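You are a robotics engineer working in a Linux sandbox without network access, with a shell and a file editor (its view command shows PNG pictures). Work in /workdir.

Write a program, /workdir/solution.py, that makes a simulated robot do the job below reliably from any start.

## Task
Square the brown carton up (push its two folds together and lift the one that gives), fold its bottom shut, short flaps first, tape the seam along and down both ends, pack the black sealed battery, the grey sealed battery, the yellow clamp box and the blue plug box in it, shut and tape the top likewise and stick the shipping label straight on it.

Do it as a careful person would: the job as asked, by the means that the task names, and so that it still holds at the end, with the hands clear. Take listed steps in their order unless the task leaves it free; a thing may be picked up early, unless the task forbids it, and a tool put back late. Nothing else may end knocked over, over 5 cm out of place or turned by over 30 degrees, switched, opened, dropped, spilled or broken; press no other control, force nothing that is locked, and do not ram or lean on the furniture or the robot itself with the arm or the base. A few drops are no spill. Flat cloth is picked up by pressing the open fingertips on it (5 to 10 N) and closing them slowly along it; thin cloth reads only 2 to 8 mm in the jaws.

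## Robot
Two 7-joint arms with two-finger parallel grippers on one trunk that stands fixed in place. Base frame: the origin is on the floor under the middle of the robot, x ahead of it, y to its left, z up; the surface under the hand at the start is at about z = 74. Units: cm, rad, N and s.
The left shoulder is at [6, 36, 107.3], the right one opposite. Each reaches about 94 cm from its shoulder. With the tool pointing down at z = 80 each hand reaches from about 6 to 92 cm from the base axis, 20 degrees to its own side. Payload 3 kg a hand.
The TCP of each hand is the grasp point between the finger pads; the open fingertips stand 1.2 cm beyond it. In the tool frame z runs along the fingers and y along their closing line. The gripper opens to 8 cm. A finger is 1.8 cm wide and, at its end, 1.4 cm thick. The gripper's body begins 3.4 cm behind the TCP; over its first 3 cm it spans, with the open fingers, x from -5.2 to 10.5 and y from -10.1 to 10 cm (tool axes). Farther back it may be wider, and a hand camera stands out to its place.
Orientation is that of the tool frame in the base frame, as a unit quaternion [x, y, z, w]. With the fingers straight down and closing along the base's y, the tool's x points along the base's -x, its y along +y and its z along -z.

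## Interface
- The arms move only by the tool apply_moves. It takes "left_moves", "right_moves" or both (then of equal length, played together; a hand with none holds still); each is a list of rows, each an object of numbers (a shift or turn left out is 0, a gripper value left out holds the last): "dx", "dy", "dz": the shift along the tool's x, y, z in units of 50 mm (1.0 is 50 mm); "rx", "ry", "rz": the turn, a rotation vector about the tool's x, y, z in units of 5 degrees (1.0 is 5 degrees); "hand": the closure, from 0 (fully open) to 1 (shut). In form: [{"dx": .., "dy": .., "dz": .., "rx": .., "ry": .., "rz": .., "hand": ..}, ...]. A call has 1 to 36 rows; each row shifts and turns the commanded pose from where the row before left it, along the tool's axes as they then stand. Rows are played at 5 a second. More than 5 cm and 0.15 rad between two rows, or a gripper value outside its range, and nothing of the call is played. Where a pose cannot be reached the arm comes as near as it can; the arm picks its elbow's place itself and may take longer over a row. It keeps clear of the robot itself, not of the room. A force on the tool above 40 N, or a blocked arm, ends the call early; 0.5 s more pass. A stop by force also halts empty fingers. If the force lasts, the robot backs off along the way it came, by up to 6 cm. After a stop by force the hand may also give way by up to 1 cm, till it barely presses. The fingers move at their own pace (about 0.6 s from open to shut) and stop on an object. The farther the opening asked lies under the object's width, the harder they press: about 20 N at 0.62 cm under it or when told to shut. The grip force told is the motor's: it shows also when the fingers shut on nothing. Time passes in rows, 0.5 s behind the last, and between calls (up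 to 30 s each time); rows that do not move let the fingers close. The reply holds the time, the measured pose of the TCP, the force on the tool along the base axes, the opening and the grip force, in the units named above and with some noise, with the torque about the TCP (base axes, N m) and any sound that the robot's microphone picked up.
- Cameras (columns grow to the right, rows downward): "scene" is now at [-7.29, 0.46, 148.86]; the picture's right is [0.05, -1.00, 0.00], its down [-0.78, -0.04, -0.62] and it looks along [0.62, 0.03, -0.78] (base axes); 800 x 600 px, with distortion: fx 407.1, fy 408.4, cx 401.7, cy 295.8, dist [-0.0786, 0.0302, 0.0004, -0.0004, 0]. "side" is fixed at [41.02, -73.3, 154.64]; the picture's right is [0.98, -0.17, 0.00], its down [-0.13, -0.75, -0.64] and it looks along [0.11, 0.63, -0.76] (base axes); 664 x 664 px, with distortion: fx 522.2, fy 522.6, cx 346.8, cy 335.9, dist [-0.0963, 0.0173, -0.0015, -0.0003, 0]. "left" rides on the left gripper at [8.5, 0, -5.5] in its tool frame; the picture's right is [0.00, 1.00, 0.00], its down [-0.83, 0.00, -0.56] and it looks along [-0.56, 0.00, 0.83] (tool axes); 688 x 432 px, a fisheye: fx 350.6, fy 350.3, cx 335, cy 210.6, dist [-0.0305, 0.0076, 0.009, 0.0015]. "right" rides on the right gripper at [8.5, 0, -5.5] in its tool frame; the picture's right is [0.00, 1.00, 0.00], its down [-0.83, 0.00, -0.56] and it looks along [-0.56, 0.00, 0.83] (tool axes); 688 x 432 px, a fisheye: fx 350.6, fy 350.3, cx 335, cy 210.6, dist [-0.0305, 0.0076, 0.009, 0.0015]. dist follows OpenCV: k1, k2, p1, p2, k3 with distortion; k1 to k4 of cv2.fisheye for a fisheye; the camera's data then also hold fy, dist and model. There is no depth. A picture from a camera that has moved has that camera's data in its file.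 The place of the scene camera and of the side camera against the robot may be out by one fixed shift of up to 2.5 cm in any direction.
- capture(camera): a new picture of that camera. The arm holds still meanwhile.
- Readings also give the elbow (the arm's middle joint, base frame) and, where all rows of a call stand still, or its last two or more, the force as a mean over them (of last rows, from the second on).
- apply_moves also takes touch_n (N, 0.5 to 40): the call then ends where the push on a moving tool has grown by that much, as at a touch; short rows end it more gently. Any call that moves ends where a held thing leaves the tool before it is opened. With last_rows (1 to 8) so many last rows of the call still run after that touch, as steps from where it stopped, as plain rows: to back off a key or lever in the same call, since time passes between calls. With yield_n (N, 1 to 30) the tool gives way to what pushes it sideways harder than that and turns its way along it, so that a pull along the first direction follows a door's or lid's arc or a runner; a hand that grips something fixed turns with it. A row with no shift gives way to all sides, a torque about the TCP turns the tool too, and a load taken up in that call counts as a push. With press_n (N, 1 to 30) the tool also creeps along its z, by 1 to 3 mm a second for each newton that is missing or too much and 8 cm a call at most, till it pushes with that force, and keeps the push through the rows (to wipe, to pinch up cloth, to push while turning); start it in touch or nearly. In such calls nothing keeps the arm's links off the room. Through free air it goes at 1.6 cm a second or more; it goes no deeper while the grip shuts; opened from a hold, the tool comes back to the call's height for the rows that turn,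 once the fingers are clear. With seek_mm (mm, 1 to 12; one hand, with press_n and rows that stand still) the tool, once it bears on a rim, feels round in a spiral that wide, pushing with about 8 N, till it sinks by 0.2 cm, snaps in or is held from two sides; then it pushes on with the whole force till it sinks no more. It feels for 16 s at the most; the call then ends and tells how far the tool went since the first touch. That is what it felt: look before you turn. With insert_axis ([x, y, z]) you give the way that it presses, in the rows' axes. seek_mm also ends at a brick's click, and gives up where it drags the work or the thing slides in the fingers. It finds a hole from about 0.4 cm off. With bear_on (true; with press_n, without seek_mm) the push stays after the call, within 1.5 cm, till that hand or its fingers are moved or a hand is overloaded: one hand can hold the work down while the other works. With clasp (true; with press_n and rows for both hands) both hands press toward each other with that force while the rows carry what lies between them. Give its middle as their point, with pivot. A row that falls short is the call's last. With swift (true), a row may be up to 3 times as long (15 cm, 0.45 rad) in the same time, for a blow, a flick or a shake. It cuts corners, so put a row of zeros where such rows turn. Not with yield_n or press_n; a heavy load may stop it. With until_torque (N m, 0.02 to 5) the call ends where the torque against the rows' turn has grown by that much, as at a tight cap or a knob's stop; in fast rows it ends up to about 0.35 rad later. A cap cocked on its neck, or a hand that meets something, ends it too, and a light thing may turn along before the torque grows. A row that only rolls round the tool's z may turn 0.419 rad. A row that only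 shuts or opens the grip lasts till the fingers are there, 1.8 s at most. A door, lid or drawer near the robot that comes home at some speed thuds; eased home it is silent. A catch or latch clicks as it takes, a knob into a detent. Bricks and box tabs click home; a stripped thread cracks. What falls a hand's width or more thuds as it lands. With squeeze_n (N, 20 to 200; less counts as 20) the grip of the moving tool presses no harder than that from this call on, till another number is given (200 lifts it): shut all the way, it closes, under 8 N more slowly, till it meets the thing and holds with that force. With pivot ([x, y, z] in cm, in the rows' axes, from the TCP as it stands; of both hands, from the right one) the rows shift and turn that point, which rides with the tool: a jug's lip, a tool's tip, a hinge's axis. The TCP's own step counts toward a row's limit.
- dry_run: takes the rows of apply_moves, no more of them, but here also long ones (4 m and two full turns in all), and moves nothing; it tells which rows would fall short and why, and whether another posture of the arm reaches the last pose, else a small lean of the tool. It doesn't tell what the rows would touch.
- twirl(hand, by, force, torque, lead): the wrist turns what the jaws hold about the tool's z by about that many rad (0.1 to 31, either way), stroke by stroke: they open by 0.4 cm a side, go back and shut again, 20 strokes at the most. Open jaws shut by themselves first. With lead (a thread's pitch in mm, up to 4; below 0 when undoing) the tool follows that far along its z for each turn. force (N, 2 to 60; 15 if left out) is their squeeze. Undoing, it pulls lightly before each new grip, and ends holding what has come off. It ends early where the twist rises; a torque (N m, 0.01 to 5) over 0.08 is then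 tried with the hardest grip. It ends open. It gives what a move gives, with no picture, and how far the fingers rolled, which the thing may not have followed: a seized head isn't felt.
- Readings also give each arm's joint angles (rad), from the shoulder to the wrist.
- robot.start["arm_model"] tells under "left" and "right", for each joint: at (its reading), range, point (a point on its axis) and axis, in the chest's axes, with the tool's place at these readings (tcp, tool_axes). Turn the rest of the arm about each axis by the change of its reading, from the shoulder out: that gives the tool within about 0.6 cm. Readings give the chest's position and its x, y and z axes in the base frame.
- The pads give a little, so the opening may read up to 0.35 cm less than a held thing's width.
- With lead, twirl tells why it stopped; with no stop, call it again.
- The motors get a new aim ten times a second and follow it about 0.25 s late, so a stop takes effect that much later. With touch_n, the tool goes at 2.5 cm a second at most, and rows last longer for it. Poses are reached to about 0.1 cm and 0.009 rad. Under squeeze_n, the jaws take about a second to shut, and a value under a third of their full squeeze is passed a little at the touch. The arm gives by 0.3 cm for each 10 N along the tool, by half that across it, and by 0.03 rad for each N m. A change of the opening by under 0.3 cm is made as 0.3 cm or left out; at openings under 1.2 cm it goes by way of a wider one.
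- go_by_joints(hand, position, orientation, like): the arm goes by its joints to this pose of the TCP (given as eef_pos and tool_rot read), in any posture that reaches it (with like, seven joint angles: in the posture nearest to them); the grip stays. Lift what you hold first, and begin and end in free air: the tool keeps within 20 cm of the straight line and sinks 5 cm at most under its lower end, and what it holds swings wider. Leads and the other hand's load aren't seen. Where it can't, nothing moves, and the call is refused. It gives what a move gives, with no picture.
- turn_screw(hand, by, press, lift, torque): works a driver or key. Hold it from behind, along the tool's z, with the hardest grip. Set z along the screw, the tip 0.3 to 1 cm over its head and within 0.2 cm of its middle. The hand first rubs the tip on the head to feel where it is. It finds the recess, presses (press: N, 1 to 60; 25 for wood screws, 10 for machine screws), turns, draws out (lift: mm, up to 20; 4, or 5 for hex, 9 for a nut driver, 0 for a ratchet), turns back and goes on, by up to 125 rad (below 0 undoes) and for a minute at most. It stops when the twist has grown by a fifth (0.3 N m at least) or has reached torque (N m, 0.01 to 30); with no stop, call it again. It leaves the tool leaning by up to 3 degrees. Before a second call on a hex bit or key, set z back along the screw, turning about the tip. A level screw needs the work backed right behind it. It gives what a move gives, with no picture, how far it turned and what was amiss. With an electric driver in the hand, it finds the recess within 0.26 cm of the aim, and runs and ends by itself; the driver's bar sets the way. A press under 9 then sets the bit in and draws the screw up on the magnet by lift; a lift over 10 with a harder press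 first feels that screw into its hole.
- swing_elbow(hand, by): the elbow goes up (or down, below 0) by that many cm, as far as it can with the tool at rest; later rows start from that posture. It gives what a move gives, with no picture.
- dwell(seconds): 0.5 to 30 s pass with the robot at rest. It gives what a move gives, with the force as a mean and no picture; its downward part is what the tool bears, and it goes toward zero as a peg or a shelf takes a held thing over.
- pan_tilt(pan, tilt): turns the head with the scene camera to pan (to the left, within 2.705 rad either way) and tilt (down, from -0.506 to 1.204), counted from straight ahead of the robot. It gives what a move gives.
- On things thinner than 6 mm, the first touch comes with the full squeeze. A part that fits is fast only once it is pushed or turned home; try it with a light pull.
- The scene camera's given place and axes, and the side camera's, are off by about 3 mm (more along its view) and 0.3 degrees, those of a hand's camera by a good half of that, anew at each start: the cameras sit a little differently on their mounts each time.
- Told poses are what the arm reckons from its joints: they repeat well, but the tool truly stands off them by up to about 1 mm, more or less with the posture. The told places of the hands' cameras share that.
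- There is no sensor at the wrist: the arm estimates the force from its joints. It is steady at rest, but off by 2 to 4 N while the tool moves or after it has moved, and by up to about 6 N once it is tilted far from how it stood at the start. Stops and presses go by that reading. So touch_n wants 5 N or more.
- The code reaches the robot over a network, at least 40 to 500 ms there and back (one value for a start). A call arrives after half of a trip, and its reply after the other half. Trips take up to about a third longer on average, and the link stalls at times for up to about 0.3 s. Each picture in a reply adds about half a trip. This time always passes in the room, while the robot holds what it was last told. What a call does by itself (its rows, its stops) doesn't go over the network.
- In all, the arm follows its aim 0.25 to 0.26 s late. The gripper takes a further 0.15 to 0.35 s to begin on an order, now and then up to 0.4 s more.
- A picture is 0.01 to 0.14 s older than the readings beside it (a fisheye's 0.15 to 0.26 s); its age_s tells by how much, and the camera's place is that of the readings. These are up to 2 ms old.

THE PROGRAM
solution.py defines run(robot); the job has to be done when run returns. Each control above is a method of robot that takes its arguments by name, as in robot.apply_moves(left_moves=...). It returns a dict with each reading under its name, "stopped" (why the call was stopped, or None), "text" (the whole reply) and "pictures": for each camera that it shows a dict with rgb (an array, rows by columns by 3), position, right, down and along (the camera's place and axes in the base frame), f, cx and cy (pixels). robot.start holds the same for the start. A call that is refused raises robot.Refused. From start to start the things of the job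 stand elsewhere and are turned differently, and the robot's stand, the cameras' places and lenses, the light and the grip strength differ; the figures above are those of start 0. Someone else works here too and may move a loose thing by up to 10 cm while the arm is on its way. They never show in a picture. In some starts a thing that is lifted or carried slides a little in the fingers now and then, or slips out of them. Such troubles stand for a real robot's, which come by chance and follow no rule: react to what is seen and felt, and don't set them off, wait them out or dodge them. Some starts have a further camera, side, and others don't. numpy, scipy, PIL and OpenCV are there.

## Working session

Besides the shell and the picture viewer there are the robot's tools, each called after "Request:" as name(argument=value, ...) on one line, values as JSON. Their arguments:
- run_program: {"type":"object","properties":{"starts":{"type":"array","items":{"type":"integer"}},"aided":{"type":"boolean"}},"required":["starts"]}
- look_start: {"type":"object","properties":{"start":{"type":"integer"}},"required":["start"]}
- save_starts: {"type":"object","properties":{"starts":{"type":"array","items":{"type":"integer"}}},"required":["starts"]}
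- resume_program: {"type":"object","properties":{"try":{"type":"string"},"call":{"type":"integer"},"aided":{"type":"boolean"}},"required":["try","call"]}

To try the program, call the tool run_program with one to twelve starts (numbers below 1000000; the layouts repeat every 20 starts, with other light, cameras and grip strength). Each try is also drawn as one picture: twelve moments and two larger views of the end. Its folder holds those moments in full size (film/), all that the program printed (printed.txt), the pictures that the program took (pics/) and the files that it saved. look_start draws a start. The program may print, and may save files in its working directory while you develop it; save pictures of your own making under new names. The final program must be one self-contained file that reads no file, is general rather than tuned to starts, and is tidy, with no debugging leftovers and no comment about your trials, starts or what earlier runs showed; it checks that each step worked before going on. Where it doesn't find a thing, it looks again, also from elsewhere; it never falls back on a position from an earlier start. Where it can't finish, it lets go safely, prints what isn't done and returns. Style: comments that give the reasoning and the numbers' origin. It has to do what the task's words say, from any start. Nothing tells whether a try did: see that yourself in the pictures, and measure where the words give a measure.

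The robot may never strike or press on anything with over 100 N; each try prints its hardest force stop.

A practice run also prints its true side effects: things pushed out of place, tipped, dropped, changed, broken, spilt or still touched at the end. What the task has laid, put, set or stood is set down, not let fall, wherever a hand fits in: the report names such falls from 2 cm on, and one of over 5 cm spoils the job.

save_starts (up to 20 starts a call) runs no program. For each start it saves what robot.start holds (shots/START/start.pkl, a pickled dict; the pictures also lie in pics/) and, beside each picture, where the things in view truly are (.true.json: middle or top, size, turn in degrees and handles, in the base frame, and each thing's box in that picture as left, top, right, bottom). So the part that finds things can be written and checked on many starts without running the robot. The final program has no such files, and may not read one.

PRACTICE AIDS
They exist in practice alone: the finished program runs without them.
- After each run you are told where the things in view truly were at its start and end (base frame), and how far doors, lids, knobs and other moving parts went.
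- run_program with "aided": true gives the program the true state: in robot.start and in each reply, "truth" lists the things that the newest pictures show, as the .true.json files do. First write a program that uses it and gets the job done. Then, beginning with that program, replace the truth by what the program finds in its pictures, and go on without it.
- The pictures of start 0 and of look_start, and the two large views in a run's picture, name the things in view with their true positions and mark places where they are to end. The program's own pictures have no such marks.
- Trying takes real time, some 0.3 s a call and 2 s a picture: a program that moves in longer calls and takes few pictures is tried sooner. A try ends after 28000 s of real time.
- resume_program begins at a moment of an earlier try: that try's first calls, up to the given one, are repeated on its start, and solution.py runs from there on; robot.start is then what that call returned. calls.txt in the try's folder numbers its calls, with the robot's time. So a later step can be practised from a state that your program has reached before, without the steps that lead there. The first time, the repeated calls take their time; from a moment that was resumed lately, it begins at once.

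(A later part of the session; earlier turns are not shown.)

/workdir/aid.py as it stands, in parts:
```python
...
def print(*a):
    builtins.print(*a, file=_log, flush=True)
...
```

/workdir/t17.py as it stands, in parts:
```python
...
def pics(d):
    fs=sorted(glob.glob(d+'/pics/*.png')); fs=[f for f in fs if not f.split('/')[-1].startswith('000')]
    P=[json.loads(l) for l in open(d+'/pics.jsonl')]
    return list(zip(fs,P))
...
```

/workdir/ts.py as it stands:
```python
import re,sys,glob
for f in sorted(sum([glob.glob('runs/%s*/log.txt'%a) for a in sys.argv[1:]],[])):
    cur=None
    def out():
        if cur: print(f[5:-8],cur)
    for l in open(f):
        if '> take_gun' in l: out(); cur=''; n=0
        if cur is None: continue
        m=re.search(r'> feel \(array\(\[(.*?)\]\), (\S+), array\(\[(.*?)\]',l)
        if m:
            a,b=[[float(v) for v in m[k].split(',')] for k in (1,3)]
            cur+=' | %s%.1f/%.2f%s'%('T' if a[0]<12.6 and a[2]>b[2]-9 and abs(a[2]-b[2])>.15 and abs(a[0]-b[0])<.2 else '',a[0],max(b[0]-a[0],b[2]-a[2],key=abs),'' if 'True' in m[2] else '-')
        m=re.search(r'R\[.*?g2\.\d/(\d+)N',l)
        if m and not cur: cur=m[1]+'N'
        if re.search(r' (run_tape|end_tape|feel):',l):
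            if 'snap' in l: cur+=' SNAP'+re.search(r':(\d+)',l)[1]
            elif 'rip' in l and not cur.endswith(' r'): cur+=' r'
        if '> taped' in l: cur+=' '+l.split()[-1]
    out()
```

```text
truly, at the start (base frame, cm): brown carton middle [43.7, 6.8, 74.2], turned -93.0 degrees; black sealed battery middle [67.1, 30.3, 76.9], turned 137.0 degrees; brown carton inside top [39.2, 7.0, 82.8], turned -93.0 degrees; grey sealed battery middle [50.6, 23.6, 76.9], turned -164.0 degrees; yellow clamp box middle [66.5, 14.9, 76.0], turned -17.0 degrees; blue plug box middle [42.3, 37.5, 76.2], turned 81.0 degrees; shipping label middle [62.0, -25.7, 81.5], turned -76.0 degrees; brown carton back wall middle [42.9, -10.2, 75.2], turned to 178.0 degrees (shut 90.0, open 0.0); brown carton back bottom flap middle [33.6, -9.8, 75.2], turned to 0.0 degrees (shut 90.0, open 0.0); brown carton back top flap middle [52.3, -10.6, 75.2], turned to 0.0 degrees (shut 90.0, open 0.0); brown carton left wall middle [43.9, 10.3, 74.9], turned to 2.0 degrees (shut 90.0, open 0.0); brown carton front bottom flap middle [34.3, 7.2, 74.2], turned to 0.0 degrees (shut 90.0, open 0.0); brown carton left bottom flap middle [34.9, 10.7, 74.9], turned to 0.0 degrees (shut 90.0, open 0.0); brown carton front top flap middle [53.1, 6.4, 74.2], turned to 0.0 degrees (shut 90.0, open 0.0); brown carton left top flap middle [52.8, 9.9, 74.9], turned to 0.0 degrees (shut 90.0, open 0.0); red tape gun middle [39.5, -35.6, 76.9], turned 35.0 degrees
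truly, at the end (base frame, cm): brown carton middle [52.3, 15.5, 87.6], turned -179.0 degrees; black sealed battery middle [73.0, 31.1, 76.9], turned 90.0 degrees; brown carton inside top [52.4, 6.9, 92.1], turned -179.0 degrees; grey sealed battery middle [69.1, 51.1, 76.9], turned 90.0 degrees; yellow clamp box middle [58.1, 54.0, 76.0], turned 0.0 degrees; blue plug box middle [71.1, 41.1, 76.2], turned 90.0 degrees; shipping label middle [62.0, -25.7, 81.5], turned -76.0 degrees; red tape gun middle [38.4, -36.8, 76.9], turned 19.0 degrees; brown carton front bottom flap middle [52.4, 11.2, 92.7], turned to 90.3 degrees (shut 90.0, open 0.0); brown carton right bottom flap middle [44.3, 6.6, 92.3], turned to 90.0 degrees (shut 90.0, open 0.0); brown carton right wall middle [40.0, 6.7, 87.6], turned to 88.4 degrees (shut 90.0, open 0.0); brown carton front top flap middle [52.3, 15.6, 78.3], turned to -0.9 degrees (shut 90.0, open 0.0); brown carton left bottom flap middle [60.1, 7.0, 92.3], turned to 90.0 degrees (shut 90.0, open 0.0); label feeder middle [64.5, -25.1, 77.7], turned -76.0 degrees; brown carton back bottom flap middle [52.0, 2.5, 92.7], turned to 90.3 degrees (shut 90.0, open 0.0)
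truly, parts that move: brown carton back wall turns from 90 (shut) to 0 (open) degrees: 178 at the start, 45.1 to 178 on the way, 91.6 at the end; brown carton back bottom flap turns from 90 (shut) to 0 (open) degrees: 0 at the start, -63.2 to 90.3 on the way, 90.3 at the end; brown carton back top flap turns from 90 (shut) to 0 (open) degrees: 0 at the start, -0.3 to 3.2 on the way, 2 at the end; brown carton left wall turns from 90 (shut) to 0 (open) degrees: 2 at the start, 2 to 134.9 on the way, 88.4 at the end; brown carton front bottom flap turns from 90 (shut) to 0 (open) degrees: 0 at the start, -1 to 90.3 on the way, 90.3 at the end; brown carton left bottom flap turns from 90 (shut) to 0 (open) degrees: 0 at the start, 0 to 114.8 on the way, 90 at the end; brown carton front top flap turns from 90 (shut) to 0 (open) degrees: 0 at the start, -1.6 to 3.1 on the way, -0.9 at the end; brown carton left top flap turns from 90 (shut) to 0 (open) degrees: 0 at the start, 0 to 0 on the way, 0 at the end
Stopped: stopped in row 12 (right hand): the held thing left the tool; the commanded pose is now the measured one. Not done: taping the bottom, turning the carton over, packing it, folding the top, taping the top, sticking the label on, taking the hands away.

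start 252: the program ran to its end; ended at 922 s after 430 calls; force stops 0; side effects: none; picture: runs/140_start252/film.png
truly, at the start (base frame, cm): brown carton middle [35.6, -3.0, 74.2], turned -73.0 degrees; black sealed battery middle [39.5, 16.8, 76.9], turned -160.0 degrees; brown carton inside top [31.3, -4.3, 82.8], turned -73.0 degrees; grey sealed battery middle [39.0, 27.5, 76.9], turned -99.0 degrees; yellow clamp box middle [52.6, 24.3, 76.0], turned 46.0 degrees; blue plug box middle [58.2, 36.1, 76.2], turned -6.0 degrees; shipping label middle [62.7, -37.7, 81.5], turned -93.0 degrees; brown carton back top flap middle [49.5, -16.6, 75.2], turned to 0.0 degrees (shut 90.0, open 0.0); brown carton back wall middle [40.5, -19.3, 75.2], turned to 178.0 degrees (shut 90.0, open 0.0); label feeder middle [65.3, -37.8, 77.7], turned -93.0 degrees; carton leaflet middle [78.8, -4.7, 87.3], turned -85.0 degrees; red tape gun middle [39.6, -44.1, 76.9], turned 36.0 degrees; brown carton back bottom flap middle [31.5, -22.0, 75.2], turned to 0.0 degrees (shut 90.0, open 0.0); brown carton front top flap middle [44.6, -0.3, 74.2], turned to 0.0 degrees (shut 90.0, open 0.0); brown carton left top flap middle [43.2, 3.0, 74.9], turned to 0.0 degrees (shut 90.0, open 0.0); brown carton left wall middle [34.6, 0.3, 74.9], turned to 2.0 degrees (shut 90.0, open 0.0)
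truly, at the end (base frame, cm): brown carton middle [48.2, 15.6, 79.2], turned 0.0 degrees; black sealed battery middle [43.0, 4.2, 77.6], turned 90.0 degrees; brown carton inside top [48.3, 6.9, 74.8], turned 0.0 degrees; grey sealed battery middle [49.3, 4.2, 77.2], turned -90.0 degrees; yellow clamp box middle [57.4, 4.0, 76.7], turned 90.0 degrees; blue plug box middle [38.6, 4.2, 77.0], turned -90.0 degrees; shipping label middle [47.6, 2.8, 84.5], turned -91.0 degrees; red tape gun middle [39.5, -44.6, 76.9], turned 36.0 degrees; label feeder middle [65.3, -37.8, 77.7], turned -93.0 degrees; brown carton front top flap middle [48.2, 11.3, 84.3], turned to 90.2 degrees (shut 90.0, open 0.0); brown carton left top flap middle [40.4, 6.9, 83.9], turned to 89.9 degrees (shut 90.0, open 0.0)
truly, parts that move: brown carton back top flap turns from 90 (shut) to 0 (open) degrees: 0 at the start, -71.4 to 90.3 on the way, 90.1 at the end; brown carton back wall turns from 90 (shut) to 0 (open) degrees: 178 at the start, 45.1 to 178 on the way, 90.3 at the end; brown carton back bottom flap turns from 90 (shut) to 0 (open) degrees: 0 at the start, -63.3 to 90.3 on the way, 90 at the end; brown carton front top flap turns from 90 (shut) to 0 (open) degrees: 0 at the start, 0 to 90.3 on the way, 90.2 at the end; brown carton left top flap turns from 90 (shut) to 0 (open) degrees: 0 at the start, 0 to 113.7 on the way, 89.9 at the end; brown carton left wall turns from 90 (shut) to 0 (open) degrees: 2 at the start, 2 to 134.9 on the way, 89.7 at the end; brown carton left bottom flap turns from 90 (shut) to 0 (open) degrees: 0 at the start, 0 to 113.7 on the way, 89.7 at the end; brown carton front bottom flap turns from 90 (shut) to 0 (open) degrees: 0 at the start,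 -0.2 to 90.3 on the way, 90 at the end

start 254: the program ran to its end; ended at 1068 s after 444 calls; force stops 0; side effects: none; picture: runs/140_start254/film.png
truly, at the start (base frame, cm): brown carton middle [42.2, 1.2, 74.2], turned 13.0 degrees; black sealed battery middle [33.6, 20.4, 76.9], turned 173.0 degrees; brown carton inside top [43.2, -3.1, 82.8], turned 13.0 degrees; grey sealed battery middle [47.4, 30.7, 76.9], turned 138.0 degrees; yellow clamp box middle [47.8, 43.0, 76.0], turned 80.0 degrees; blue plug box middle [69.7, 34.4, 76.2], turned -115.0 degrees; shipping label middle [62.6, -27.6, 81.5], turned -91.0 degrees; brown carton front bottom flap middle [44.3, -7.9, 74.2], turned to 0.0 degrees (shut 90.0, open 0.0); brown carton left bottom flap middle [40.8, -8.3, 74.9], turned to 0.0 degrees (shut 90.0, open 0.0); brown carton back bottom flap middle [60.8, -4.1, 75.2], turned to 0.0 degrees (shut 90.0, open 0.0); label feeder middle [65.2, -27.7, 77.7], turned -91.0 degrees; brown carton left wall middle [38.7, 0.4, 74.9], turned to 2.0 degrees (shut 90.0, open 0.0); brown carton back wall middle [58.7, 5.0, 75.2], turned to 178.0 degrees (shut 90.0, open 0.0); red tape gun middle [42.0, -37.3, 76.9], turned 43.0 degrees; brown carton left top flap middle [36.7, 9.2, 74.9], turned to 0.0 degrees (shut 90.0, open 0.0); brown carton front top flap middle [40.1, 10.4, 74.2], turned to 0.0 degrees (shut 90.0, open 0.0)
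truly, at the end (base frame, cm): brown carton middle [51.8, 15.3, 79.2], turned -1.0 degrees; black sealed battery middle [46.7, 4.0, 77.6], turned 90.0 degrees; brown carton inside top [51.7, 6.6, 74.8], turned -1.0 degrees; grey sealed battery middle [53.1, 3.9, 77.2], turned 89.0 degrees; yellow clamp box middle [60.9, 3.5, 76.7], turned 89.0 degrees; blue plug box middle [42.2, 3.9, 77.0], turned -90.0 degrees; shipping label middle [52.5, 2.7, 84.5], turned -90.0 degrees; red tape gun middle [42.0, -38.1, 76.9], turned 43.0 degrees; brown carton front top flap middle [51.7, 11.0, 84.3], turned to 90.2 degrees (shut 90.0, open 0.0); label feeder middle [65.2, -27.7, 77.7], turned -91.0 degrees; brown carton left top flap middle [44.0, 6.8, 83.9], turned to 89.9 degrees (shut 90.0, open 0.0)
truly, parts that move: brown carton front bottom flap turns from 90 (shut) to 0 (open) degrees: 0 at the start, -0.1 to 90.3 on the way, 90 at the end; brown carton left bottom flap turns from 90 (shut) to 0 (open) degrees: 0 at the start, 0 to 114.8 on the way, 89.7 at the end; brown carton back bottom flap turns from 90 (shut) to 0 (open) degrees: 0 at the start, -62.9 to 90.3 on the way, 90 at the end; brown carton left wall turns from 90 (shut) to 0 (open) degrees: 2 at the start, 2 to 134.6 on the way, 88.5 at the end; brown carton back wall turns from 90 (shut) to 0 (open) degrees: 178 at the start, 45.4 to 178 on the way, 91.5 at the end; brown carton left top flap turns from 90 (shut) to 0 (open) degrees: 0 at the start, -0.3 to 113.3 on the way, 89.9 at the end; brown carton front top flap turns from 90 (shut) to 0 (open) degrees: 0 at the start, -0.5 to 90.3 on the way, 90.2 at the end; brown carton back top flap turns from 90 (shut) to 0 (open) degrees: 0 at the start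, -71.5 to 90.3 on the way, 90.1 at the end

start 256: the program ran to its end; ended at 1008 s after 478 calls; force stops 0; side effects: none; picture: runs/140_start256/film.png
truly, at the start (base frame, cm): brown carton middle [51.6, 8.9, 74.2], turned -57.0 degrees; black sealed battery middle [45.4, 43.0, 76.9], turned -89.0 degrees; brown carton inside top [47.8, 6.5, 82.8], turned -57.0 degrees; grey sealed battery middle [73.4, 20.7, 76.9], turned 62.0 degrees; yellow clamp box middle [75.2, 6.4, 76.0], turned -44.0 degrees; blue plug box middle [69.4, 36.3, 76.2], turned -73.0 degrees; shipping label middle [71.3, -21.8, 81.5], turned -90.0 degrees; brown carton back bottom flap middle [52.9, -10.5, 75.2], turned to 0.0 degrees (shut 90.0, open 0.0); brown carton back wall middle [60.8, -5.4, 75.2], turned to 178.0 degrees (shut 90.0, open 0.0); label feeder middle [73.9, -21.8, 77.7], turned -90.0 degrees; brown carton left top flap middle [57.2, 16.7, 74.9], turned to 0.0 degrees (shut 90.0, open 0.0); brown carton left wall middle [49.7, 11.9, 74.9], turned to 2.0 degrees (shut 90.0, open 0.0); brown carton back top flap middle [68.7, -0.3, 75.2], turned to 0.0 degrees (shut 90.0, open 0.0); red tape gun middle [49.5, -35.6, 76.9], turned 35.0 degrees; brown carton front top flap middle [59.5, 14.0, 74.2], turned to 0.0 degrees (shut 90.0, open 0.0); brown carton left bottom flap middle [42.1, 7.0, 74.9], turned to 0.0 degrees (shut 90.0, open 0.0)
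truly, at the end (base frame, cm): brown carton middle [52.3, 15.6, 79.2], turned 0.0 degrees; black sealed battery middle [47.0, 4.0, 77.6], turned -90.0 degrees; brown carton inside top [52.3, 7.0, 74.8], turned 0.0 degrees; grey sealed battery middle [53.3, 4.2, 77.2], turned 90.0 degrees; yellow clamp box middle [61.3, 3.9, 76.7], turned -91.0 degrees; blue plug box middle [42.6, 4.0, 77.0], turned -90.0 degrees; shipping label middle [52.2, 2.8, 84.5], turned -90.0 degrees; red tape gun middle [49.0, -35.6, 76.9], turned 34.0 degrees; brown carton front top flap middle [52.3, 11.3, 84.3], turned to 90.2 degrees (shut 90.0, open 0.0); brown carton left top flap middle [44.5, 6.9, 83.9], turned to 89.9 degrees (shut 90.0, open 0.0)
truly, parts that move: brown carton back bottom flap turns from 90 (shut) to 0 (open) degrees: 0 at the start, -63.3 to 90.3 on the way, 90 at the end; brown carton back wall turns from 90 (shut) to 0 (open) degrees: 178 at the start, 45.4 to 178 on the way, 90.2 at the end; brown carton left top flap turns from 90 (shut) to 0 (open) degrees: 0 at the start, 0 to 113.7 on the way, 89.9 at the end; brown carton left wall turns from 90 (shut) to 0 (open) degrees: 2 at the start, 2 to 134.6 on the way, 89.8 at the end; brown carton back top flap turns from 90 (shut) to 0 (open) degrees: 0 at the start, -71.3 to 90.3 on the way, 90.1 at the end; brown carton front top flap turns from 90 (shut) to 0 (open) degrees: 0 at the start, -0.3 to 90.3 on the way, 90.2 at the end; brown carton left bottom flap turns from 90 (shut) to 0 (open) degrees: 0 at the start, 0 to 113.4 on the way, 89.7 at the end; brown carton front bottom flap turns from 90 (shut) to 0 (open) degrees: 0 at the start, 0 to 90.3 on the way, 90 at the end

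start 259: the program ran to its end; ended at 1079 s after 442 calls; force stops 0; side effects: none; picture: runs/140_start259/film.png
truly, at the start (base frame, cm): brown carton middle [38.3, 12.3, 74.2], turned -77.0 degrees; black sealed battery middle [52.1, 34.6, 76.9], turned 65.0 degrees; brown carton inside top [33.9, 11.2, 82.8], turned -77.0 degrees; grey sealed battery middle [34.8, 32.5, 76.9], turned 175.0 degrees; yellow clamp box middle [68.0, 11.7, 76.0], turned -94.0 degrees; blue plug box middle [67.2, 30.7, 76.2], turned 131.0 degrees; shipping label middle [67.2, -30.6, 81.5], turned -94.0 degrees; brown carton back top flap middle [51.4, -2.1, 75.2], turned to 0.0 degrees (shut 90.0, open 0.0); brown carton back wall middle [42.2, -4.3, 75.2], turned to 178.0 degrees (shut 90.0, open 0.0); brown carton right top flap middle [51.8, -5.6, 74.5], turned to -0.0 degrees (shut 90.0, open 0.0); brown carton right wall middle [43.0, -7.7, 74.5], turned to 2.0 degrees (shut 90.0, open 0.0); brown carton back bottom flap middle [33.1, -6.4, 75.2], turned to 0.0 degrees (shut 90.0, open 0.0); brown carton right bottom flap middle [34.3, -9.8, 74.5], turned to -0.0 degrees (shut 90.0, open 0.0); brown carton left top flap middle [46.2, 17.8, 74.9], turned to 0.0 degrees (shut 90.0, open 0.0); brown carton front top flap middle [47.4, 14.4, 74.2], turned to 0.0 degrees (shut 90.0, open 0.0); brown carton left wall middle [37.5, 15.7, 74.9], turned to 2.0 degrees (shut 90.0, open 0.0)
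truly, at the end (base frame, cm): brown carton middle [51.7, 15.4, 79.2], turned -1.0 degrees; black sealed battery middle [46.3, 4.0, 77.6], turned 90.0 degrees; brown carton inside top [51.6, 6.7, 74.8], turned -1.0 degrees; grey sealed battery middle [52.7, 3.9, 77.2], turned 90.0 degrees; yellow clamp box middle [60.7, 3.7, 76.7], turned -91.0 degrees; blue plug box middle [41.9, 3.9, 77.0], turned 90.0 degrees; shipping label middle [52.0, 2.7, 84.5], turned -91.0 degrees; red tape gun middle [45.3, -34.0, 76.9], turned 29.0 degrees; brown carton front top flap middle [51.6, 11.1, 84.3], turned to 90.2 degrees (shut 90.0, open 0.0); brown carton left top flap middle [43.8, 6.8, 83.9], turned to 89.9 degrees (shut 90.0, open 0.0); label feeder middle [69.7, -30.7, 77.7], turned -94.0 degrees
truly, parts that move: brown carton back top flap turns from 90 (shut) to 0 (open) degrees: 0 at the start, -71.6 to 90.3 on the way, 90.1 at the end; brown carton back wall turns from 90 (shut) to 0 (open) degrees: 178 at the start, 45 to 178 on the way, 90.5 at the end; brown carton right top flap turns from 90 (shut) to 0 (open) degrees: -0 at the start, -0 to 115 on the way, 89.9 at the end; brown carton right wall turns from 90 (shut) to 0 (open) degrees: 2 at the start, 2 to 135 on the way, 89.5 at the end; brown carton back bottom flap turns from 90 (shut) to 0 (open) degrees: 0 at the start, -63.7 to 90.3 on the way, 90 at the end; brown carton right bottom flap turns from 90 (shut) to 0 (open) degrees: -0 at the start, -0 to 114.1 on the way, 89.7 at the end; brown carton left top flap turns from 90 (shut) to 0 (open) degrees: 0 at the start, 0 to 113.6 on the way, 89.9 at the end; brown carton front top flap turns from 90 (shut) to 0 (open) degrees: 0 at the start, -0.7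 to 90.3 on the way, 90.2 at the end
```

```bash
cd /workdir; ./ls_ 140 190 | cut -c1-190 | head -80
```

```text
## 140_start224 0
 > still_there (False, 'yellow clamp box', (44.7, 32.7, -97.1 deg), (8.5, 5.0, 4.0), None)
 643.5 pick:381 L[50.9,49.0,78.7] F[1,-1,-2] g4.3/21N R[44.1,-7.1,88.6] F[-0,-2,1] g0.3 !! row 1 (left hand): the force on the tool passed its limit at 40 N 
 > find_item ('black sealed battery', (51.1, 49.2, 0.7 deg), (9.7, 4.3, 5.2), None)
 > taped False
TROUBLE Trouble('the tape does not lie along the whole seam and down both ends') ['attempt:118', 'once:1191']
 > taped False
 > taped False
TROUBLE Trouble('the tape does not lie along the whole seam and down both ends') ['attempt:118', 'once:1191']
 > taped False
## 140_start225 0
## 140_start226 0
## 140_start227 0
## 140_start228 0
 > still_there (False, 'yellow clamp box', (57.5, 39.4, 176.2 deg), (8.5, 5.0, 4.0), None)
 104.7 pick:383 L[48.0,28.1,86.3] F[0,0,-2] g1.6 !! row 4 (left hand): the held thing left the tool
TROUBLE Trouble('the tape does not take hold') ['attempt:118', 'once:1186', 'run_tape:1109', 'start_tape:1078']
## 140_start229 0
## 140_start230 0
## 140_start231 1
 25.6 set_down:410 L[71.1,40.9,82.8] F[0,0,3] g0.0 !! row 5 (left hand): the held thing left the tool
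 > taped False
TROUBLE Trouble('the tape does not lie along the whole seam and down both ends') ['attempt:118', 'once:1191']
 > taped False
TROUBLE Trouble('the tape does not take hold') ['attempt:118', 'once:1186', 'run_tape:1109', 'start_tape:1078']
 > taped False
 > taped False
TROUBLE Trouble('the tape does not lie along the whole seam and down both ends') ['attempt:118', 'once:1191']
 > taped False
 > taped False
TROUBLE Trouble('the tape does not lie along the whole seam and down both ends') ['attempt:118', 'once:1191']
 954.2 start_tape:1059 R[38.7,-38.1,88.2] F[0,0,1] g0.0 !! row 12 (right hand): the held thing left the tool
FAILED Trouble('stopped in row 12 (right hand): the held thing left the tool; the commanded pose is now the measured one') ['go:2360', 'tape:2067', 'attempt:990', 'once:2054', 'run_tape:1977
TROUBLE Trouble('stopped in row 12 (right hand): the held thing left the tool; the commanded pose is now the measured one') ['run_tape:1109', 'start_tape:1059', 'go:1418', 'go:-616']
## 140_start252 0
## 140_start254 0
## 140_start256 0
 354.7 start_tape:1059 R[47.9,-38.7,86.3] F[1,0,-2] g0.0 !! row 11 (right hand): the held thing left the tool
TROUBLE Trouble('stopped in row 11 (right hand): the held thing left the tool; the commanded pose is now the measured one') ['run_tape:1109', 'start_tape:1059', 'go:1418', 'go:-616']
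 702.4 carry:397 L[61.8,48.7,101.0] F[0,-0,2] g0.0 thud !! row 6 (left hand): the held thing left the tool
 > find_item ('grey sealed battery', (61.2, 49.7, 179.8 deg), (9.7, 2.5, 5.2), None)
## 140_start259 0
 > still_there (False, 'yellow clamp box', (43.8, 51.8, 179.7 deg), (8.5, 5.0, 4.0), None)
```

```bash
cd /workdir && sed -n '/    def see_gun(/,/    def roller(/p' p3_job.py; sed -n '/    def tape(self)/,/    def put_in/p' p3_job.py;  sed -n '/    def steps/,$p' p3_job.py
```

```text
    def see_gun(self, slack=12):
        """Looks at the gun from close by. One that has fallen is first brought back to within `slack` of its place."""
        def astray():
            goal, most = (self.home, slack) if self.gun.side > 0 else (self.gun_goal(), 5)
            return self.gun.apart(goal) > most or abs(wrap(self.gun.yaw - goal.yaw)) > 20

        for _ in range(16):
            before = self.gun
            if not before.side or self.home and astray():
                (self.slide_gun if before.side else self.lay_gun_down)()
                self.find_gun()
                continue
            # Tilted toward the roll, the camera has the handle and the hub in one picture.
            self.arms.travel(self.crease + 12, OPEN, right=look_pose(before.point((-14, -2, 30)), before.point((-4, -1, 3)),
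                                                                     -before.axes[:, 0]))
            self.gun, fit = see_gun_at(self.view('right'), before)
            if fit < 0.5:
                self.find_gun()
            elif self.gun.apart(before) < 3 and before.side < 0:
                self.turn_gun_over()
                self.find_gun()
            elif self.gun.apart(before) < 3:
                self.home = self.home or self.gun
                if not astray():
                    return
        raise Trouble('the tape gun could not be brought back to its place')

    def on_handle(self, off, turn=np.eye(3)):
        return self.gun(GUN_GRIP + off, turn @ DOWN @ GUN_SLANT)

    def take_gun(self):
        arms = self.arms
        for _ in range(3):
            self.see_gun()
            # On the handle alone a weak grip is prised open by 4 N at the roller. So the fingers
            # slide along it until one of them bears on the roll, which they push 0.8 cm ahead.
            short = self.on_handle(-2 * X)
            arms.travel(12, 5.5, right=shifted(short, 4 * Z))
            if not arms.go(right=short, step=0.5, touch_n=12):
                arms.jaws(2.7, 'right')
                arms.go(right=self.on_handle(0.8 * X), step=0.4)
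                arms.jaws(0, 'right', squeeze_n=85)
                if abs(arms.gap('right') - 2.2) < 0.5:
                    self.put_back['right'] = self.return_gun
                    return
                arms.jaws(4, 'right')
            arms.go(right=[short, shifted(short, 10 * Z)], step=2)
        raise Trouble('the tape gun could not be picked up')

    def lifting_gun(self, slid=0.0):
        """The gun's head may lie under the label's free end, so it is swung aside before it is lifted.

        Tipping it early bends the wrist the way it has to go; close to the robot it might else bend the other way.
        """
        return [self.on_handle(V(-slid, 0, high), rot(Z, swing) @ rot(Y, 2) @ rot(X, tip))
                for high, swing, tip in ((0.7, 0, 0), (0.9, 22, 6), (11.5, 22, 25))]

    def return_gun(self):
        arms, (_, y, high) = self.arms, self.roller_at()
        self.gun = self.home
        over = shifted(arms.aim['right'], max(0, self.crease + 5 - high) * Z)
        way = [over, shifted(over, -(y + 24) * Y)] if y > -12 else []
        arms.go(right=way + [self.roller(0, 12, 50, -28, 60, 20)], step=3.5)
        slid = self.gun_in_hand()[1]
        arms.go(right=self.lifting_gun(slid)[-1], step=3.5)
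        arms.go(right=self.lifting_gun(slid)[::-1], step=1.6, turn=6)
        arms.go(right=self.on_handle(-slid * X), step=0.3, touch_n=10)
        arms.jaws(3.6, 'right')
        self.put_back.pop('right', None)
        arms.go(right=[self.on_handle(V(-slid - 1.2, 0, high)) for high in (0, 12)], step=2.5)

    def gun_in_hand(self):
        """By how much the gun is turned in the jaws, and how far it has slid out of them.

        The handle's top passes right under the hand's camera. It reaches 12.3 cm out of the fingers
        when it is held as it should be, and its end comes into the picture at 8.3.
        """
        view, (position, axes) = self.view('right'), self.arms.pose('right')
        xs, ys = np.arange(0, 8.3, 0.1), np.arange(-3.5, 3.5, 0.05)
        red = sample(view.colour('red')[0], view.project(position + [[axes @ GUN_SLANT.T @ (x, y, -1.45) for y in ys] for x in xs]))
        handle = xs[red.sum(1) > 15]
        if not len(handle):
            raise Trouble('the tape gun is not seen in the fingers')
        outer = red[xs > 5.7].sum(0) + 1e-6
        return bearing((7, outer @ ys / outer.sum())), 12.3 - handle[-1] if handle[-1] < 8 else 0.0

    def roller(self, x, high, lean, y=0, tip=0, yaw=0):
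    def tape(self):
        """If the gun slips out on its way back, it is fetched, and the seam is taped again only if that is needed."""
        self.home, laid = None, False

        def once():
            self.park()
            if not laid:
                if self.home:                               # it may take either hand to fetch the gun
                    self.see_gun()
                    self.park()
                self.hold_shut()
                self.take_gun()
                self.run_tape()
                self.return_gun()
            self.see_gun(3.5)
            self.park()
            if not laid and not self.taped():
                raise Trouble('the tape does not lie along the whole seam and down both ends')

        def look_again():
            nonlocal laid
            self.see_box(self.flaps, (50, 50, 89, 89), SHUT)
            laid = min(self.flaps[:2]) > 70 and self.taped()
            self.find_gun()

        self.attempt(once, look_again, 5)

    # -------------------------------------------------------------------------- packing

    def put_in(self, item, end, lean, opening):
    def steps(self):
        def step(work, look_again):
            return lambda: self.attempt(work, look_again)

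        return [('finding the things', self.survey),
                ('squaring the carton up', step(self.square, self.see_table)),
                ('standing it up', self.stand_up),
                ('folding the bottom', self.fold_bottom),
                ('taping the bottom', self.tape),
                ('turning the carton over', self.turn_upright),
                ('packing it', step(self.pack, self.see_box)),
                ('folding the top', self.shut),
                ('taping the top', self.tape),
                ('sticking the label on', self.stick_label),
                ('taking the hands away', self.park)]


def run(robot):
    job = Job(robot)
    steps = job.steps()
    for done, (_, step) in enumerate(steps):
        try:
            step()
        except Exception as why:                            # whatever went wrong, nothing is left in the hands
            job.let_go()
            print('Stopped: %s. Not done: %s.' % (why, ', '.join(name for name, _ in steps[done:])))
            return
```

```bash
cd /workdir && sed -n '/    def roller(/,/    def tape(self)/p' p3_job.py; cat > t50.py <<'EOF'
exec(open('tl3.py').read().split("for pre in")[0])
rows=[]
for d in sys.argv[1:] or D:
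    pass
EOF
python3 - <<'EOF'
import json,glob,os
for d in ('runs/140_start224','runs/140_start231'):
    P=[json.loads(l) for l in open(d+'/pics.jsonl')]; F=sorted(glob.glob(d+'/pics/*.png'),key=lambda f:int(os.path.basename(f).split('_')[0]))[-len(P):]
    print(d,[os.path.basename(f)[:-4] for f,p in zip(F,P) if p['at'].startswith('taped')])
EOF
```

```text
    def roller(self, x, high, lean, y=0, tip=0, yaw=0):
        """The pose with the roller there; `lean` turns the handle from upright toward the robot, `tip` to the left.

        The gun is carried low and tipped: should it slip, it then falls flat on the side that it lay on.
        """
        turned = rot(Z, self.askew)
        axes = rot(Z, yaw) @ rot(X, -tip) @ frame(Y, V(-sin(lean), 0, cos(lean)))
        return self.box(V(x, y, high), axes @ turned.T @ GUN_SLANT, GUN_SLANT.T @ turned @ ROLLER)

    def roller_at(self):
        position, axes = self.arms.pose('right')
        return self.box.local(position + axes @ GUN_SLANT.T @ rot(Z, self.askew) @ ROLLER)

    def feel(self, start, toward, attitude, give, most):
        """Steps the roller toward the carton until it lags its aim by `give`, or has gone `most`.

        The wrist's give is a finer gauge than the force that the arm estimates. A weak grip is
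        prised open before the wrist gives that much; it then presses as hard as it can.
        Returns the last aim, and whether the give was reached.
        """
        def lag():
            return (aim - self.roller_at()) @ toward

        aim, gone = start, 0.0
        free = lag()
        while gone < most and lag() - free < give:
            gone = min(most, gone + max(0.2, give + 0.1 - (lag() - free)))
            aim = start + gone * toward
            self.arms.go(right=self.roller(aim[0], aim[2], *attitude), step=0.4)
        return aim, lag() - free >= give

    def touch(self, start, toward, attitude, give):
        aim, met = self.feel(start, toward, attitude, give, 3.5)
        if not met:
            raise Trouble('the roller did not meet the carton')
        return aim

    def start_tape(self, top):
        """Rolls the tape up the far wall and over the edge; returns where that edge is."""
        arms, low, clear = self.arms, top - 7, LONG + BOARD / 2 + ROLLER_RADIUS + 1.6
        arms.go(right=self.lifting_gun(), step=1.6, turn=6)
        # The first two of these poses keep the gun's roll 2 cm over the label's feeder.
        arms.go(right=[self.roller(14, 15, 40, -31, 55), self.roller(17, max(low + 5, 13.5), 20, -21, 50),
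                       self.roller(17, low + 1, 8, -12, 40), self.roller(17, low, 8, -3, 25),
                       self.roller(clear, low, *ON_FAR_WALL)], step=3)
        if self.gun_in_hand()[1]:
            raise Trouble('the tape gun has slid in the fingers')
        touching = self.touch(V(clear, 0, low), -X, ON_FAR_WALL, 0.25)
        edge = self.roller_at()[0] - ROLLER_RADIUS
        # The tape takes hold under about 3 N, at 0.1 cm of give a newton. It is then heard to unroll, every 2 cm.
        arms.listen()
        for give, most in ((0.3, 0.9), (0.5, 1.8), (0.7, 2.7)):
            far = self.feel(touching, -X, ON_FAR_WALL, give, most)[0][0]
            arms.go(right=self.roller(far - 0.1, low + 3.4, *ON_FAR_WALL), step=0.6)
            if 'rip' in arms.listen():
                break
            arms.go(right=[self.roller(touching[0] + off, high, *ON_FAR_WALL)
                           for off, high in ((0.6, low + 3.4), (0.6, low), (0, low))], step=0.8)
        else:
            raise Trouble('the tape does not take hold')
        arms.go(right=[self.roller(far - 0.2, top - 0.5, *ON_FAR_WALL), self.roller(edge + 0.6, top + 0.9, *ON_FAR_WALL),
                       self.roller(edge + 0.2, top + 1.6, *ON_TOP), self.roller(edge - 0.6, top + 1.8, *ON_TOP)], step=0.6)
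        return edge

    def hold_shut(self):
        """The open left fingers press both long flaps down.

        That may shove the carton by a centimetre, which is about as far as the roller may run
        off the seam, so the carton is looked at afterwards.
        """
        arms, top = self.arms, self.crease + 1.5 * BOARD

        def on_both_flaps(high):
            return self.box(V(-7.5, 0, top + high), frame(slant(heading(-52), 33), -heading(-52)), TIP_FORE)

        arms.travel(top + 12, OPEN, left=on_both_flaps(7))
        arms.go(left=on_both_flaps(0.3), step=0.8)
        arms.bear('left', 16)
        self.free = ('right',)
        self.see_box(SHUT)
        self.park()

    def run_tape(self):
        """Up the far wall, along the seam toward the robot, and down the near wall."""
        arms, top = self.arms, self.crease + 1.5 * BOARD

        def beside_seam(high):
            return self.box(V(-2, 6.3, top + high), frame(slant(-Y, 38), Y), TIP_FORE)

        straight, self.askew = self.gun_in_hand()[0], 0.0
        far = self.start_tape(top)
        high = self.touch(V(far - 0.6, 0, top + 1.8), -Z, ON_TOP, 0.2)[2]
        arms.go(right=self.roller(3.5, high, *ON_TOP), step=0.7)
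        # A third of the seam is taped and holds; the left hand makes way.
        arms.settle('left')
        arms.go(left=[shifted(arms.aim['left'], 3 * Z), shifted(arms.aim['left'], 5 * Z + 6 * Y), beside_seam(4)], step=2)
        arms.settle('left')
        arms.go(left=beside_seam(0.3), step=1)
        arms.bear('left', 14, along=-Z)                     # along the fingers it would push the carton aside
        # The more the gun leans, the more the wrist gives; so the roller is aimed deeper toward the near edge.
        near = far - 2 * LONG - BOARD
        arms.go(right=[self.roller(-5, high - 0.05, 22), self.roller(near, high - 0.25, 55), self.roller(near - 1.0, high - 0.3, 60),
                       self.roller(near - 1.8, high - 1.0, *ON_NEAR_WALL), self.roller(near - 2.0, top - 1.2, *ON_NEAR_WALL)],
                step=0.7, turn=3)
        self.end_tape(near - 1.9, top, straight)
        arms.settle('left')
        arms.go(left=[shifted(arms.aim['left'], by) for by in (5 * Z, 8 * Z + 12 * Y)], step=3)
        self.free = HANDS

    def end_tape(self, start, top, straight):
        """Rolls the tape down the near wall and cuts it. A weak grip lets the gun turn by up to 8 degrees
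        each time the roller is pressed on, so its handle is looked at before and after."""
        arms = self.arms
        self.askew = self.gun_in_hand()[0] - straight
        arms.listen()
        # The tape sticks on only if the roller meets the wall within about 2 cm of where it left the top.
        for depth in (0.8, 0.3, 1.3):
            arms.go(right=[self.roller(start, high, *ON_NEAR_WALL) for high in (self.roller_at()[2], top - depth)], step=0.7)
            (x, _, _), firm = self.feel(V(start, 0, top - depth), X, ON_NEAR_WALL, 0.4, 1.5)
            if 'rip' in arms.listen():
                break
        reckoned = self.roller_at()
        level = 2 * top - depth - reckoned[2]               # the aim that puts the sagging roller level with the top
        self.askew = self.gun_in_hand()[0] - straight
        # A weak grip creeps under the load, so the hand then follows it up on the way down.
        x += self.roller_at()[0] - reckoned[0] + (0 if firm else 0.4)
        arms.go(right=self.roller(x, level - 6.3, *ON_NEAR_WALL), step=0.7, turn=3)
        arms.listen()
        # The blade meets the wall at a lean of 43 degrees. Tilting on about the blade draws the tape over its teeth.
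        for off, lean in ((0, 43), (0.3, 40), (0.9, 37), (1.6, 34), (2.4, 33)):
            arms.go(right=self.roller(x - off, level - 6.3, lean), step=0.7, turn=3)
            if 'snap' in arms.listen():
                break
        # Tape that is not quite through parts as the gun goes sideways, while the left hand still holds the carton.
        arms.go(right=[self.roller(x - 3.6, top - 6, 38), self.roller(x - 4.6, top - 5, 35, -5, 4, 14)], step=1)
        # So near the shoulder, the hand would tip through the line of its forearm if it weren't yawed first.
        arms.go(right=[self.roller(-17, top - 4, 35, -14, 16, 28), self.roller(-8, 12, 42, -23, 50, 22)], step=3)

    def taped(self):
        """Looks at the seam and at 4.5 cm of each end wall below it.

        The tape is glossy, so its own colour varies; but it is always redder than the card beside it, by 0.12 or more.
        """
        top, redder = self.crease + 1.5 * BOARD, []
        self.see_box(SHUT)
        self.arms.travel(top + 12, may_stop=True,
                         **{hand: self.box(V(16 * end, 3 * end, top + 10), frame(-Z, end * X)) for hand, end in SIDE.items()})
        for hand, end in SIDE.items():
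            view = self.view(hand)
            line = V(*[(end * x, 0, top) for x in range(12)], *[(end * (LONG + BOARD / 2), 0, top - z) for z in (1.5, 2.5, 3.5, 4.5)])
            on, beside = (sample(view.red, view.project(self.box.point([line + y * Y for y in ys]))).mean(0)
                          for ys in ((-1.2, -0.6, 0.6, 1.2), (-4.4, -3.8, 3.8, 4.4)))
            redder += list(on - beside)
        return min(redder) > 0.06

    def tape(self):
runs/140_start224 ['256_left', '257_right', '499_left', '500_right', '514_left', '515_right', '594_left', '595_right', '610_left', '611_right', '691_left', '692_right']
runs/140_start231 ['259_left', '260_right', '275_left', '276_right', '351_left', '352_right', '440_left', '441_right', '456_left', '457_right', '557_left', '558_right']
```

```bash
cd /workdir && python3 ts.py 140_start231 | head -60; sed -n '/def taped/,/^    def [a-z_]*(self.*$/p' p3_job.py | head -80
```

```text
140_start231 20N | 13.3/0.24 | 12.4/0.46- r | T11.6/0.30 r | -12.9/-0.36- | -12.9/-0.27- | -12.9/-0.26- SNAP1155 False False
140_start231 20N | 13.4/0.14 | 12.5/0.30- | 11.6/0.32- | 10.7/0.34- False
140_start231 19N | 13.3/0.18 | 12.9/0.49 | 11.6/0.54- r | T11.6/0.28 r | -12.9/-0.31- r | -12.9/-0.30- SNAP1155 False False
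140_start231 19N | 13.3/0.25 | 12.7/0.55 | 11.5/0.67- | 10.6/0.58- | T11.7/0.34 SNAP1120 r | -12.8/-0.37- | T-12.8/-0.30- | -12.8/-0.31- SNAP1155 False
    def taped(self):
        """Looks at the seam and at 4.5 cm of each end wall below it.

        The tape is glossy, so its own colour varies; but it is always redder than the card beside it, by 0.12 or more.
        """
        top, redder = self.crease + 1.5 * BOARD, []
        self.see_box(SHUT)
        self.arms.travel(top + 12, may_stop=True,
                         **{hand: self.box(V(16 * end, 3 * end, top + 10), frame(-Z, end * X)) for hand, end in SIDE.items()})
        for hand, end in SIDE.items():
            view = self.view(hand)
            line = V(*[(end * x, 0, top) for x in range(12)], *[(end * (LONG + BOARD / 2), 0, top - z) for z in (1.5, 2.5, 3.5, 4.5)])
            on, beside = (sample(view.red, view.project(self.box.point([line + y * Y for y in ys]))).mean(0)
                          for ys in ((-1.2, -0.6, 0.6, 1.2), (-4.4, -3.8, 3.8, 4.4)))
            redder += list(on - beside)
        return min(redder) > 0.06

    def tape(self):
```

```bash
cd /workdir && grep -n "def " p3_job.py | head -120; cat tl3.py
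```

```text
6:def solid(place, low, high, lean=0):
10:def cloud(*boxes):
17:def clearance(points, solids):
26:def corners(solids):
30:def from_shoulder(points):
34:def hand_cloud(pose, gap):
80:    def __init__(self, robot):
96:    def let_go(self):
114:    def attempt(self, step, look_again, times=3):
126:    def view(self, camera):
132:    def park(self, hands=None):
139:    def watch(self, middle):
149:    def look_around(self):
162:    def find(self, name, search, first=None, least=0.55):
175:    def fixtures(self, gun=True):
180:    def goods(self, but=None):
184:    def standing_carton(self):
187:    def find_item(self, name, first=None):
188:        def possible(item):
193:        def search(view):
206:    def find_gun(self, first=None):
209:    def find_flat(self, first=None):
212:    def see_flat(self):
222:    def see_tube(self):
234:    def see_box(self, *guesses):
236:        def shape(numbers):
239:        def fitted(flaps):
250:    def survey(self):
274:    def see_table(self):
284:    def obstacles(self, name):
288:    def grips(self, item):
302:    def choose_grip(self, name):
309:    def ways_out(self, item):
322:    def draw_out(self, name):
344:    def still_there(self, name):
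355:    def holds(self, item):
358:    def still_holds(self, item):
363:    def pick(self, name):
390:    def carrying_height(self):
394:    def carry(self, item, goal):
405:    def set_down(self, item, local, place):
419:    def kept_free(self, route=()):
429:    def free_spots(self, name, busy):
451:    def set_aside(self, name, local, busy):
470:    def choose_station(self):
474:        def first_clear(places, room):
484:    def drag_route(self):
489:        def route(bow):
493:        def cost(bow):
501:    def clear_way(self, route):
505:        def in_the_way(item):
518:    def drag(self, route):
520:        def spot(side, ahead):                              # hands that stand one behind the other keep to their own sides
541:    def lay_out_flat(self):
557:    def push_folds(self):
565:        def stop(lean, u=-12.5, high=0.12):
568:        def pusher(u, high, lean=12):
571:        def on_fold(deg, rise, squeeze):
589:        def arc(deg, lift):
602:    def square(self):
612:    def see_lying(self):
617:    def turn_over(self, place, look_again, half, wide, below, above, rolls, slopes):
625:        def hands(deg, off, lift):
632:        def squeeze():
635:        def clasp():
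654:    def stand_up(self):
656:        def look_again():
665:    def turn_upright(self):
672:    def on_long_flap(self, hand, out=0, radius=6.9, box=None):
682:    def spread_flap(self, most, hold):
704:    def bend_flap(self, start, end):
707:    def release_flap(self, hold):
714:    def fold(self):
729:        def onward(start, *degs):
732:        def short_edge(end, deg, radius=FLAP, dz=0):
735:        def on_both_short(high, y=-2.8):
738:        def left_edge(deg, radius=FLAP, dz=-0.3):
742:        def on_left_flap(high, y):
745:        def behind_right_flap(deg, radius):
786:    def shut(self):
787:        def look_again():
793:    def fold_bottom(self):
800:    def gun_goal(self):
806:    def gun_route(self, others):
824:        def state(place):
827:        def cell(numbers):
843:    def plan_slide(self):
853:            def wrist(pose):
858:            def can(pose):
871:    def slide_gun(self):
886:    def turn_gun_over(self):
903:    def lay_gun_down(self):
913:            def tipped(deg, lift):
933:    def see_gun(self, slack=12):
935:        def astray():
960:    def on_handle(self, off, turn=np.eye(3)):
963:    def take_gun(self):
982:    def lifting_gun(self, slid=0.0):
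990:    def return_gun(self):
1004:    def gun_in_hand(self):
1019:    def roller(self, x, high, lean, y=0, tip=0, yaw=0):
1028:    def roller_at(self):
1032:    def feel(self, start, toward, attitude, give, most):
1039:        def lag():
1050:    def touch(self, start, toward, attitude, give):
1056:    def start_tape(self, top):
1083:    def hold_shut(self):
1091:        def on_both_flaps(high):
1101:    def run_tape(self):
1105:        def beside_seam(high):
1128:    def end_tape(self, start, top, straight):
1157:    def taped(self):
1174:    def tape(self):
1178:        def once():
1193:        def look_again():
1203:    def put_in(self, item, end, lean, opening):
1206:        def inside(x, height, lean=0, y=PACK_Y):
1245:    def count_in(self):
1257:    def pack_item(self, name, end, lean, opening):
1270:    def pack(self):
# tape contrast profiles down the walls in the taped() pictures
exec(open('fs.py').read().split("if __name__")[0])
import os
def pic(f):
    d=json.load(open(f[:-4]+'.json')); d['rgb']=cv2.imread(f)[...,::-1].copy(); return d
def hv(f,gap=8):
    d=pic(f); A=np.array([d['right'],d['down'],d['along']]).T@np.array([[0,1,0],[-.8268,0,-.5625],[-.5625,0,.8268]]); return View(d,hand=(A,gap))
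for pre in sys.argv[1:]:
  for d in sorted(glob.glob('runs/'+pre+'*')):
    if not os.path.exists(d+'/pics.jsonl'): continue
    P=[json.loads(l) for l in open(d+'/pics.jsonl')]; F=sorted(glob.glob(d+'/pics/*.png'),key=lambda f:int(os.path.basename(f).split('_')[0]))[-len(P):]
    for f,p in zip(F,P):
        if not p['at'].startswith('taped'): continue
        st=_load(p['state']); box=st['box']; top=st['crease']+1.5*BOARD; end=SIDE[p['cam'][0]]; v=hv(f)
        def prof(line):
            o=[]
            for ys in ((-1.2,-.6,0,.6,1.2),(-4.4,-3.8,3.8,4.4)):
                uv=v.project(box.point([V(*[l for l in line]).reshape(-1,3)+y*Y for y in ys]))
                o.append(np.array([sample(m,uv).mean(0) for m in (v.red,v.yellow)]))
            return o[0]-o[1]
        zs=np.arange(1.5,9.4,.1); w=prof([(end*(LONG+BOARD/2),0,top-z) for z in zs])[0]
        on=w>w[:10].mean()/2
        print(d[5:].ljust(12),'bottom' if st['crease']>15 else 'top   ','far ' if end>0 else 'near','ends at',np.round(zs[1:][on[1:]!=on[:-1]],1))
```

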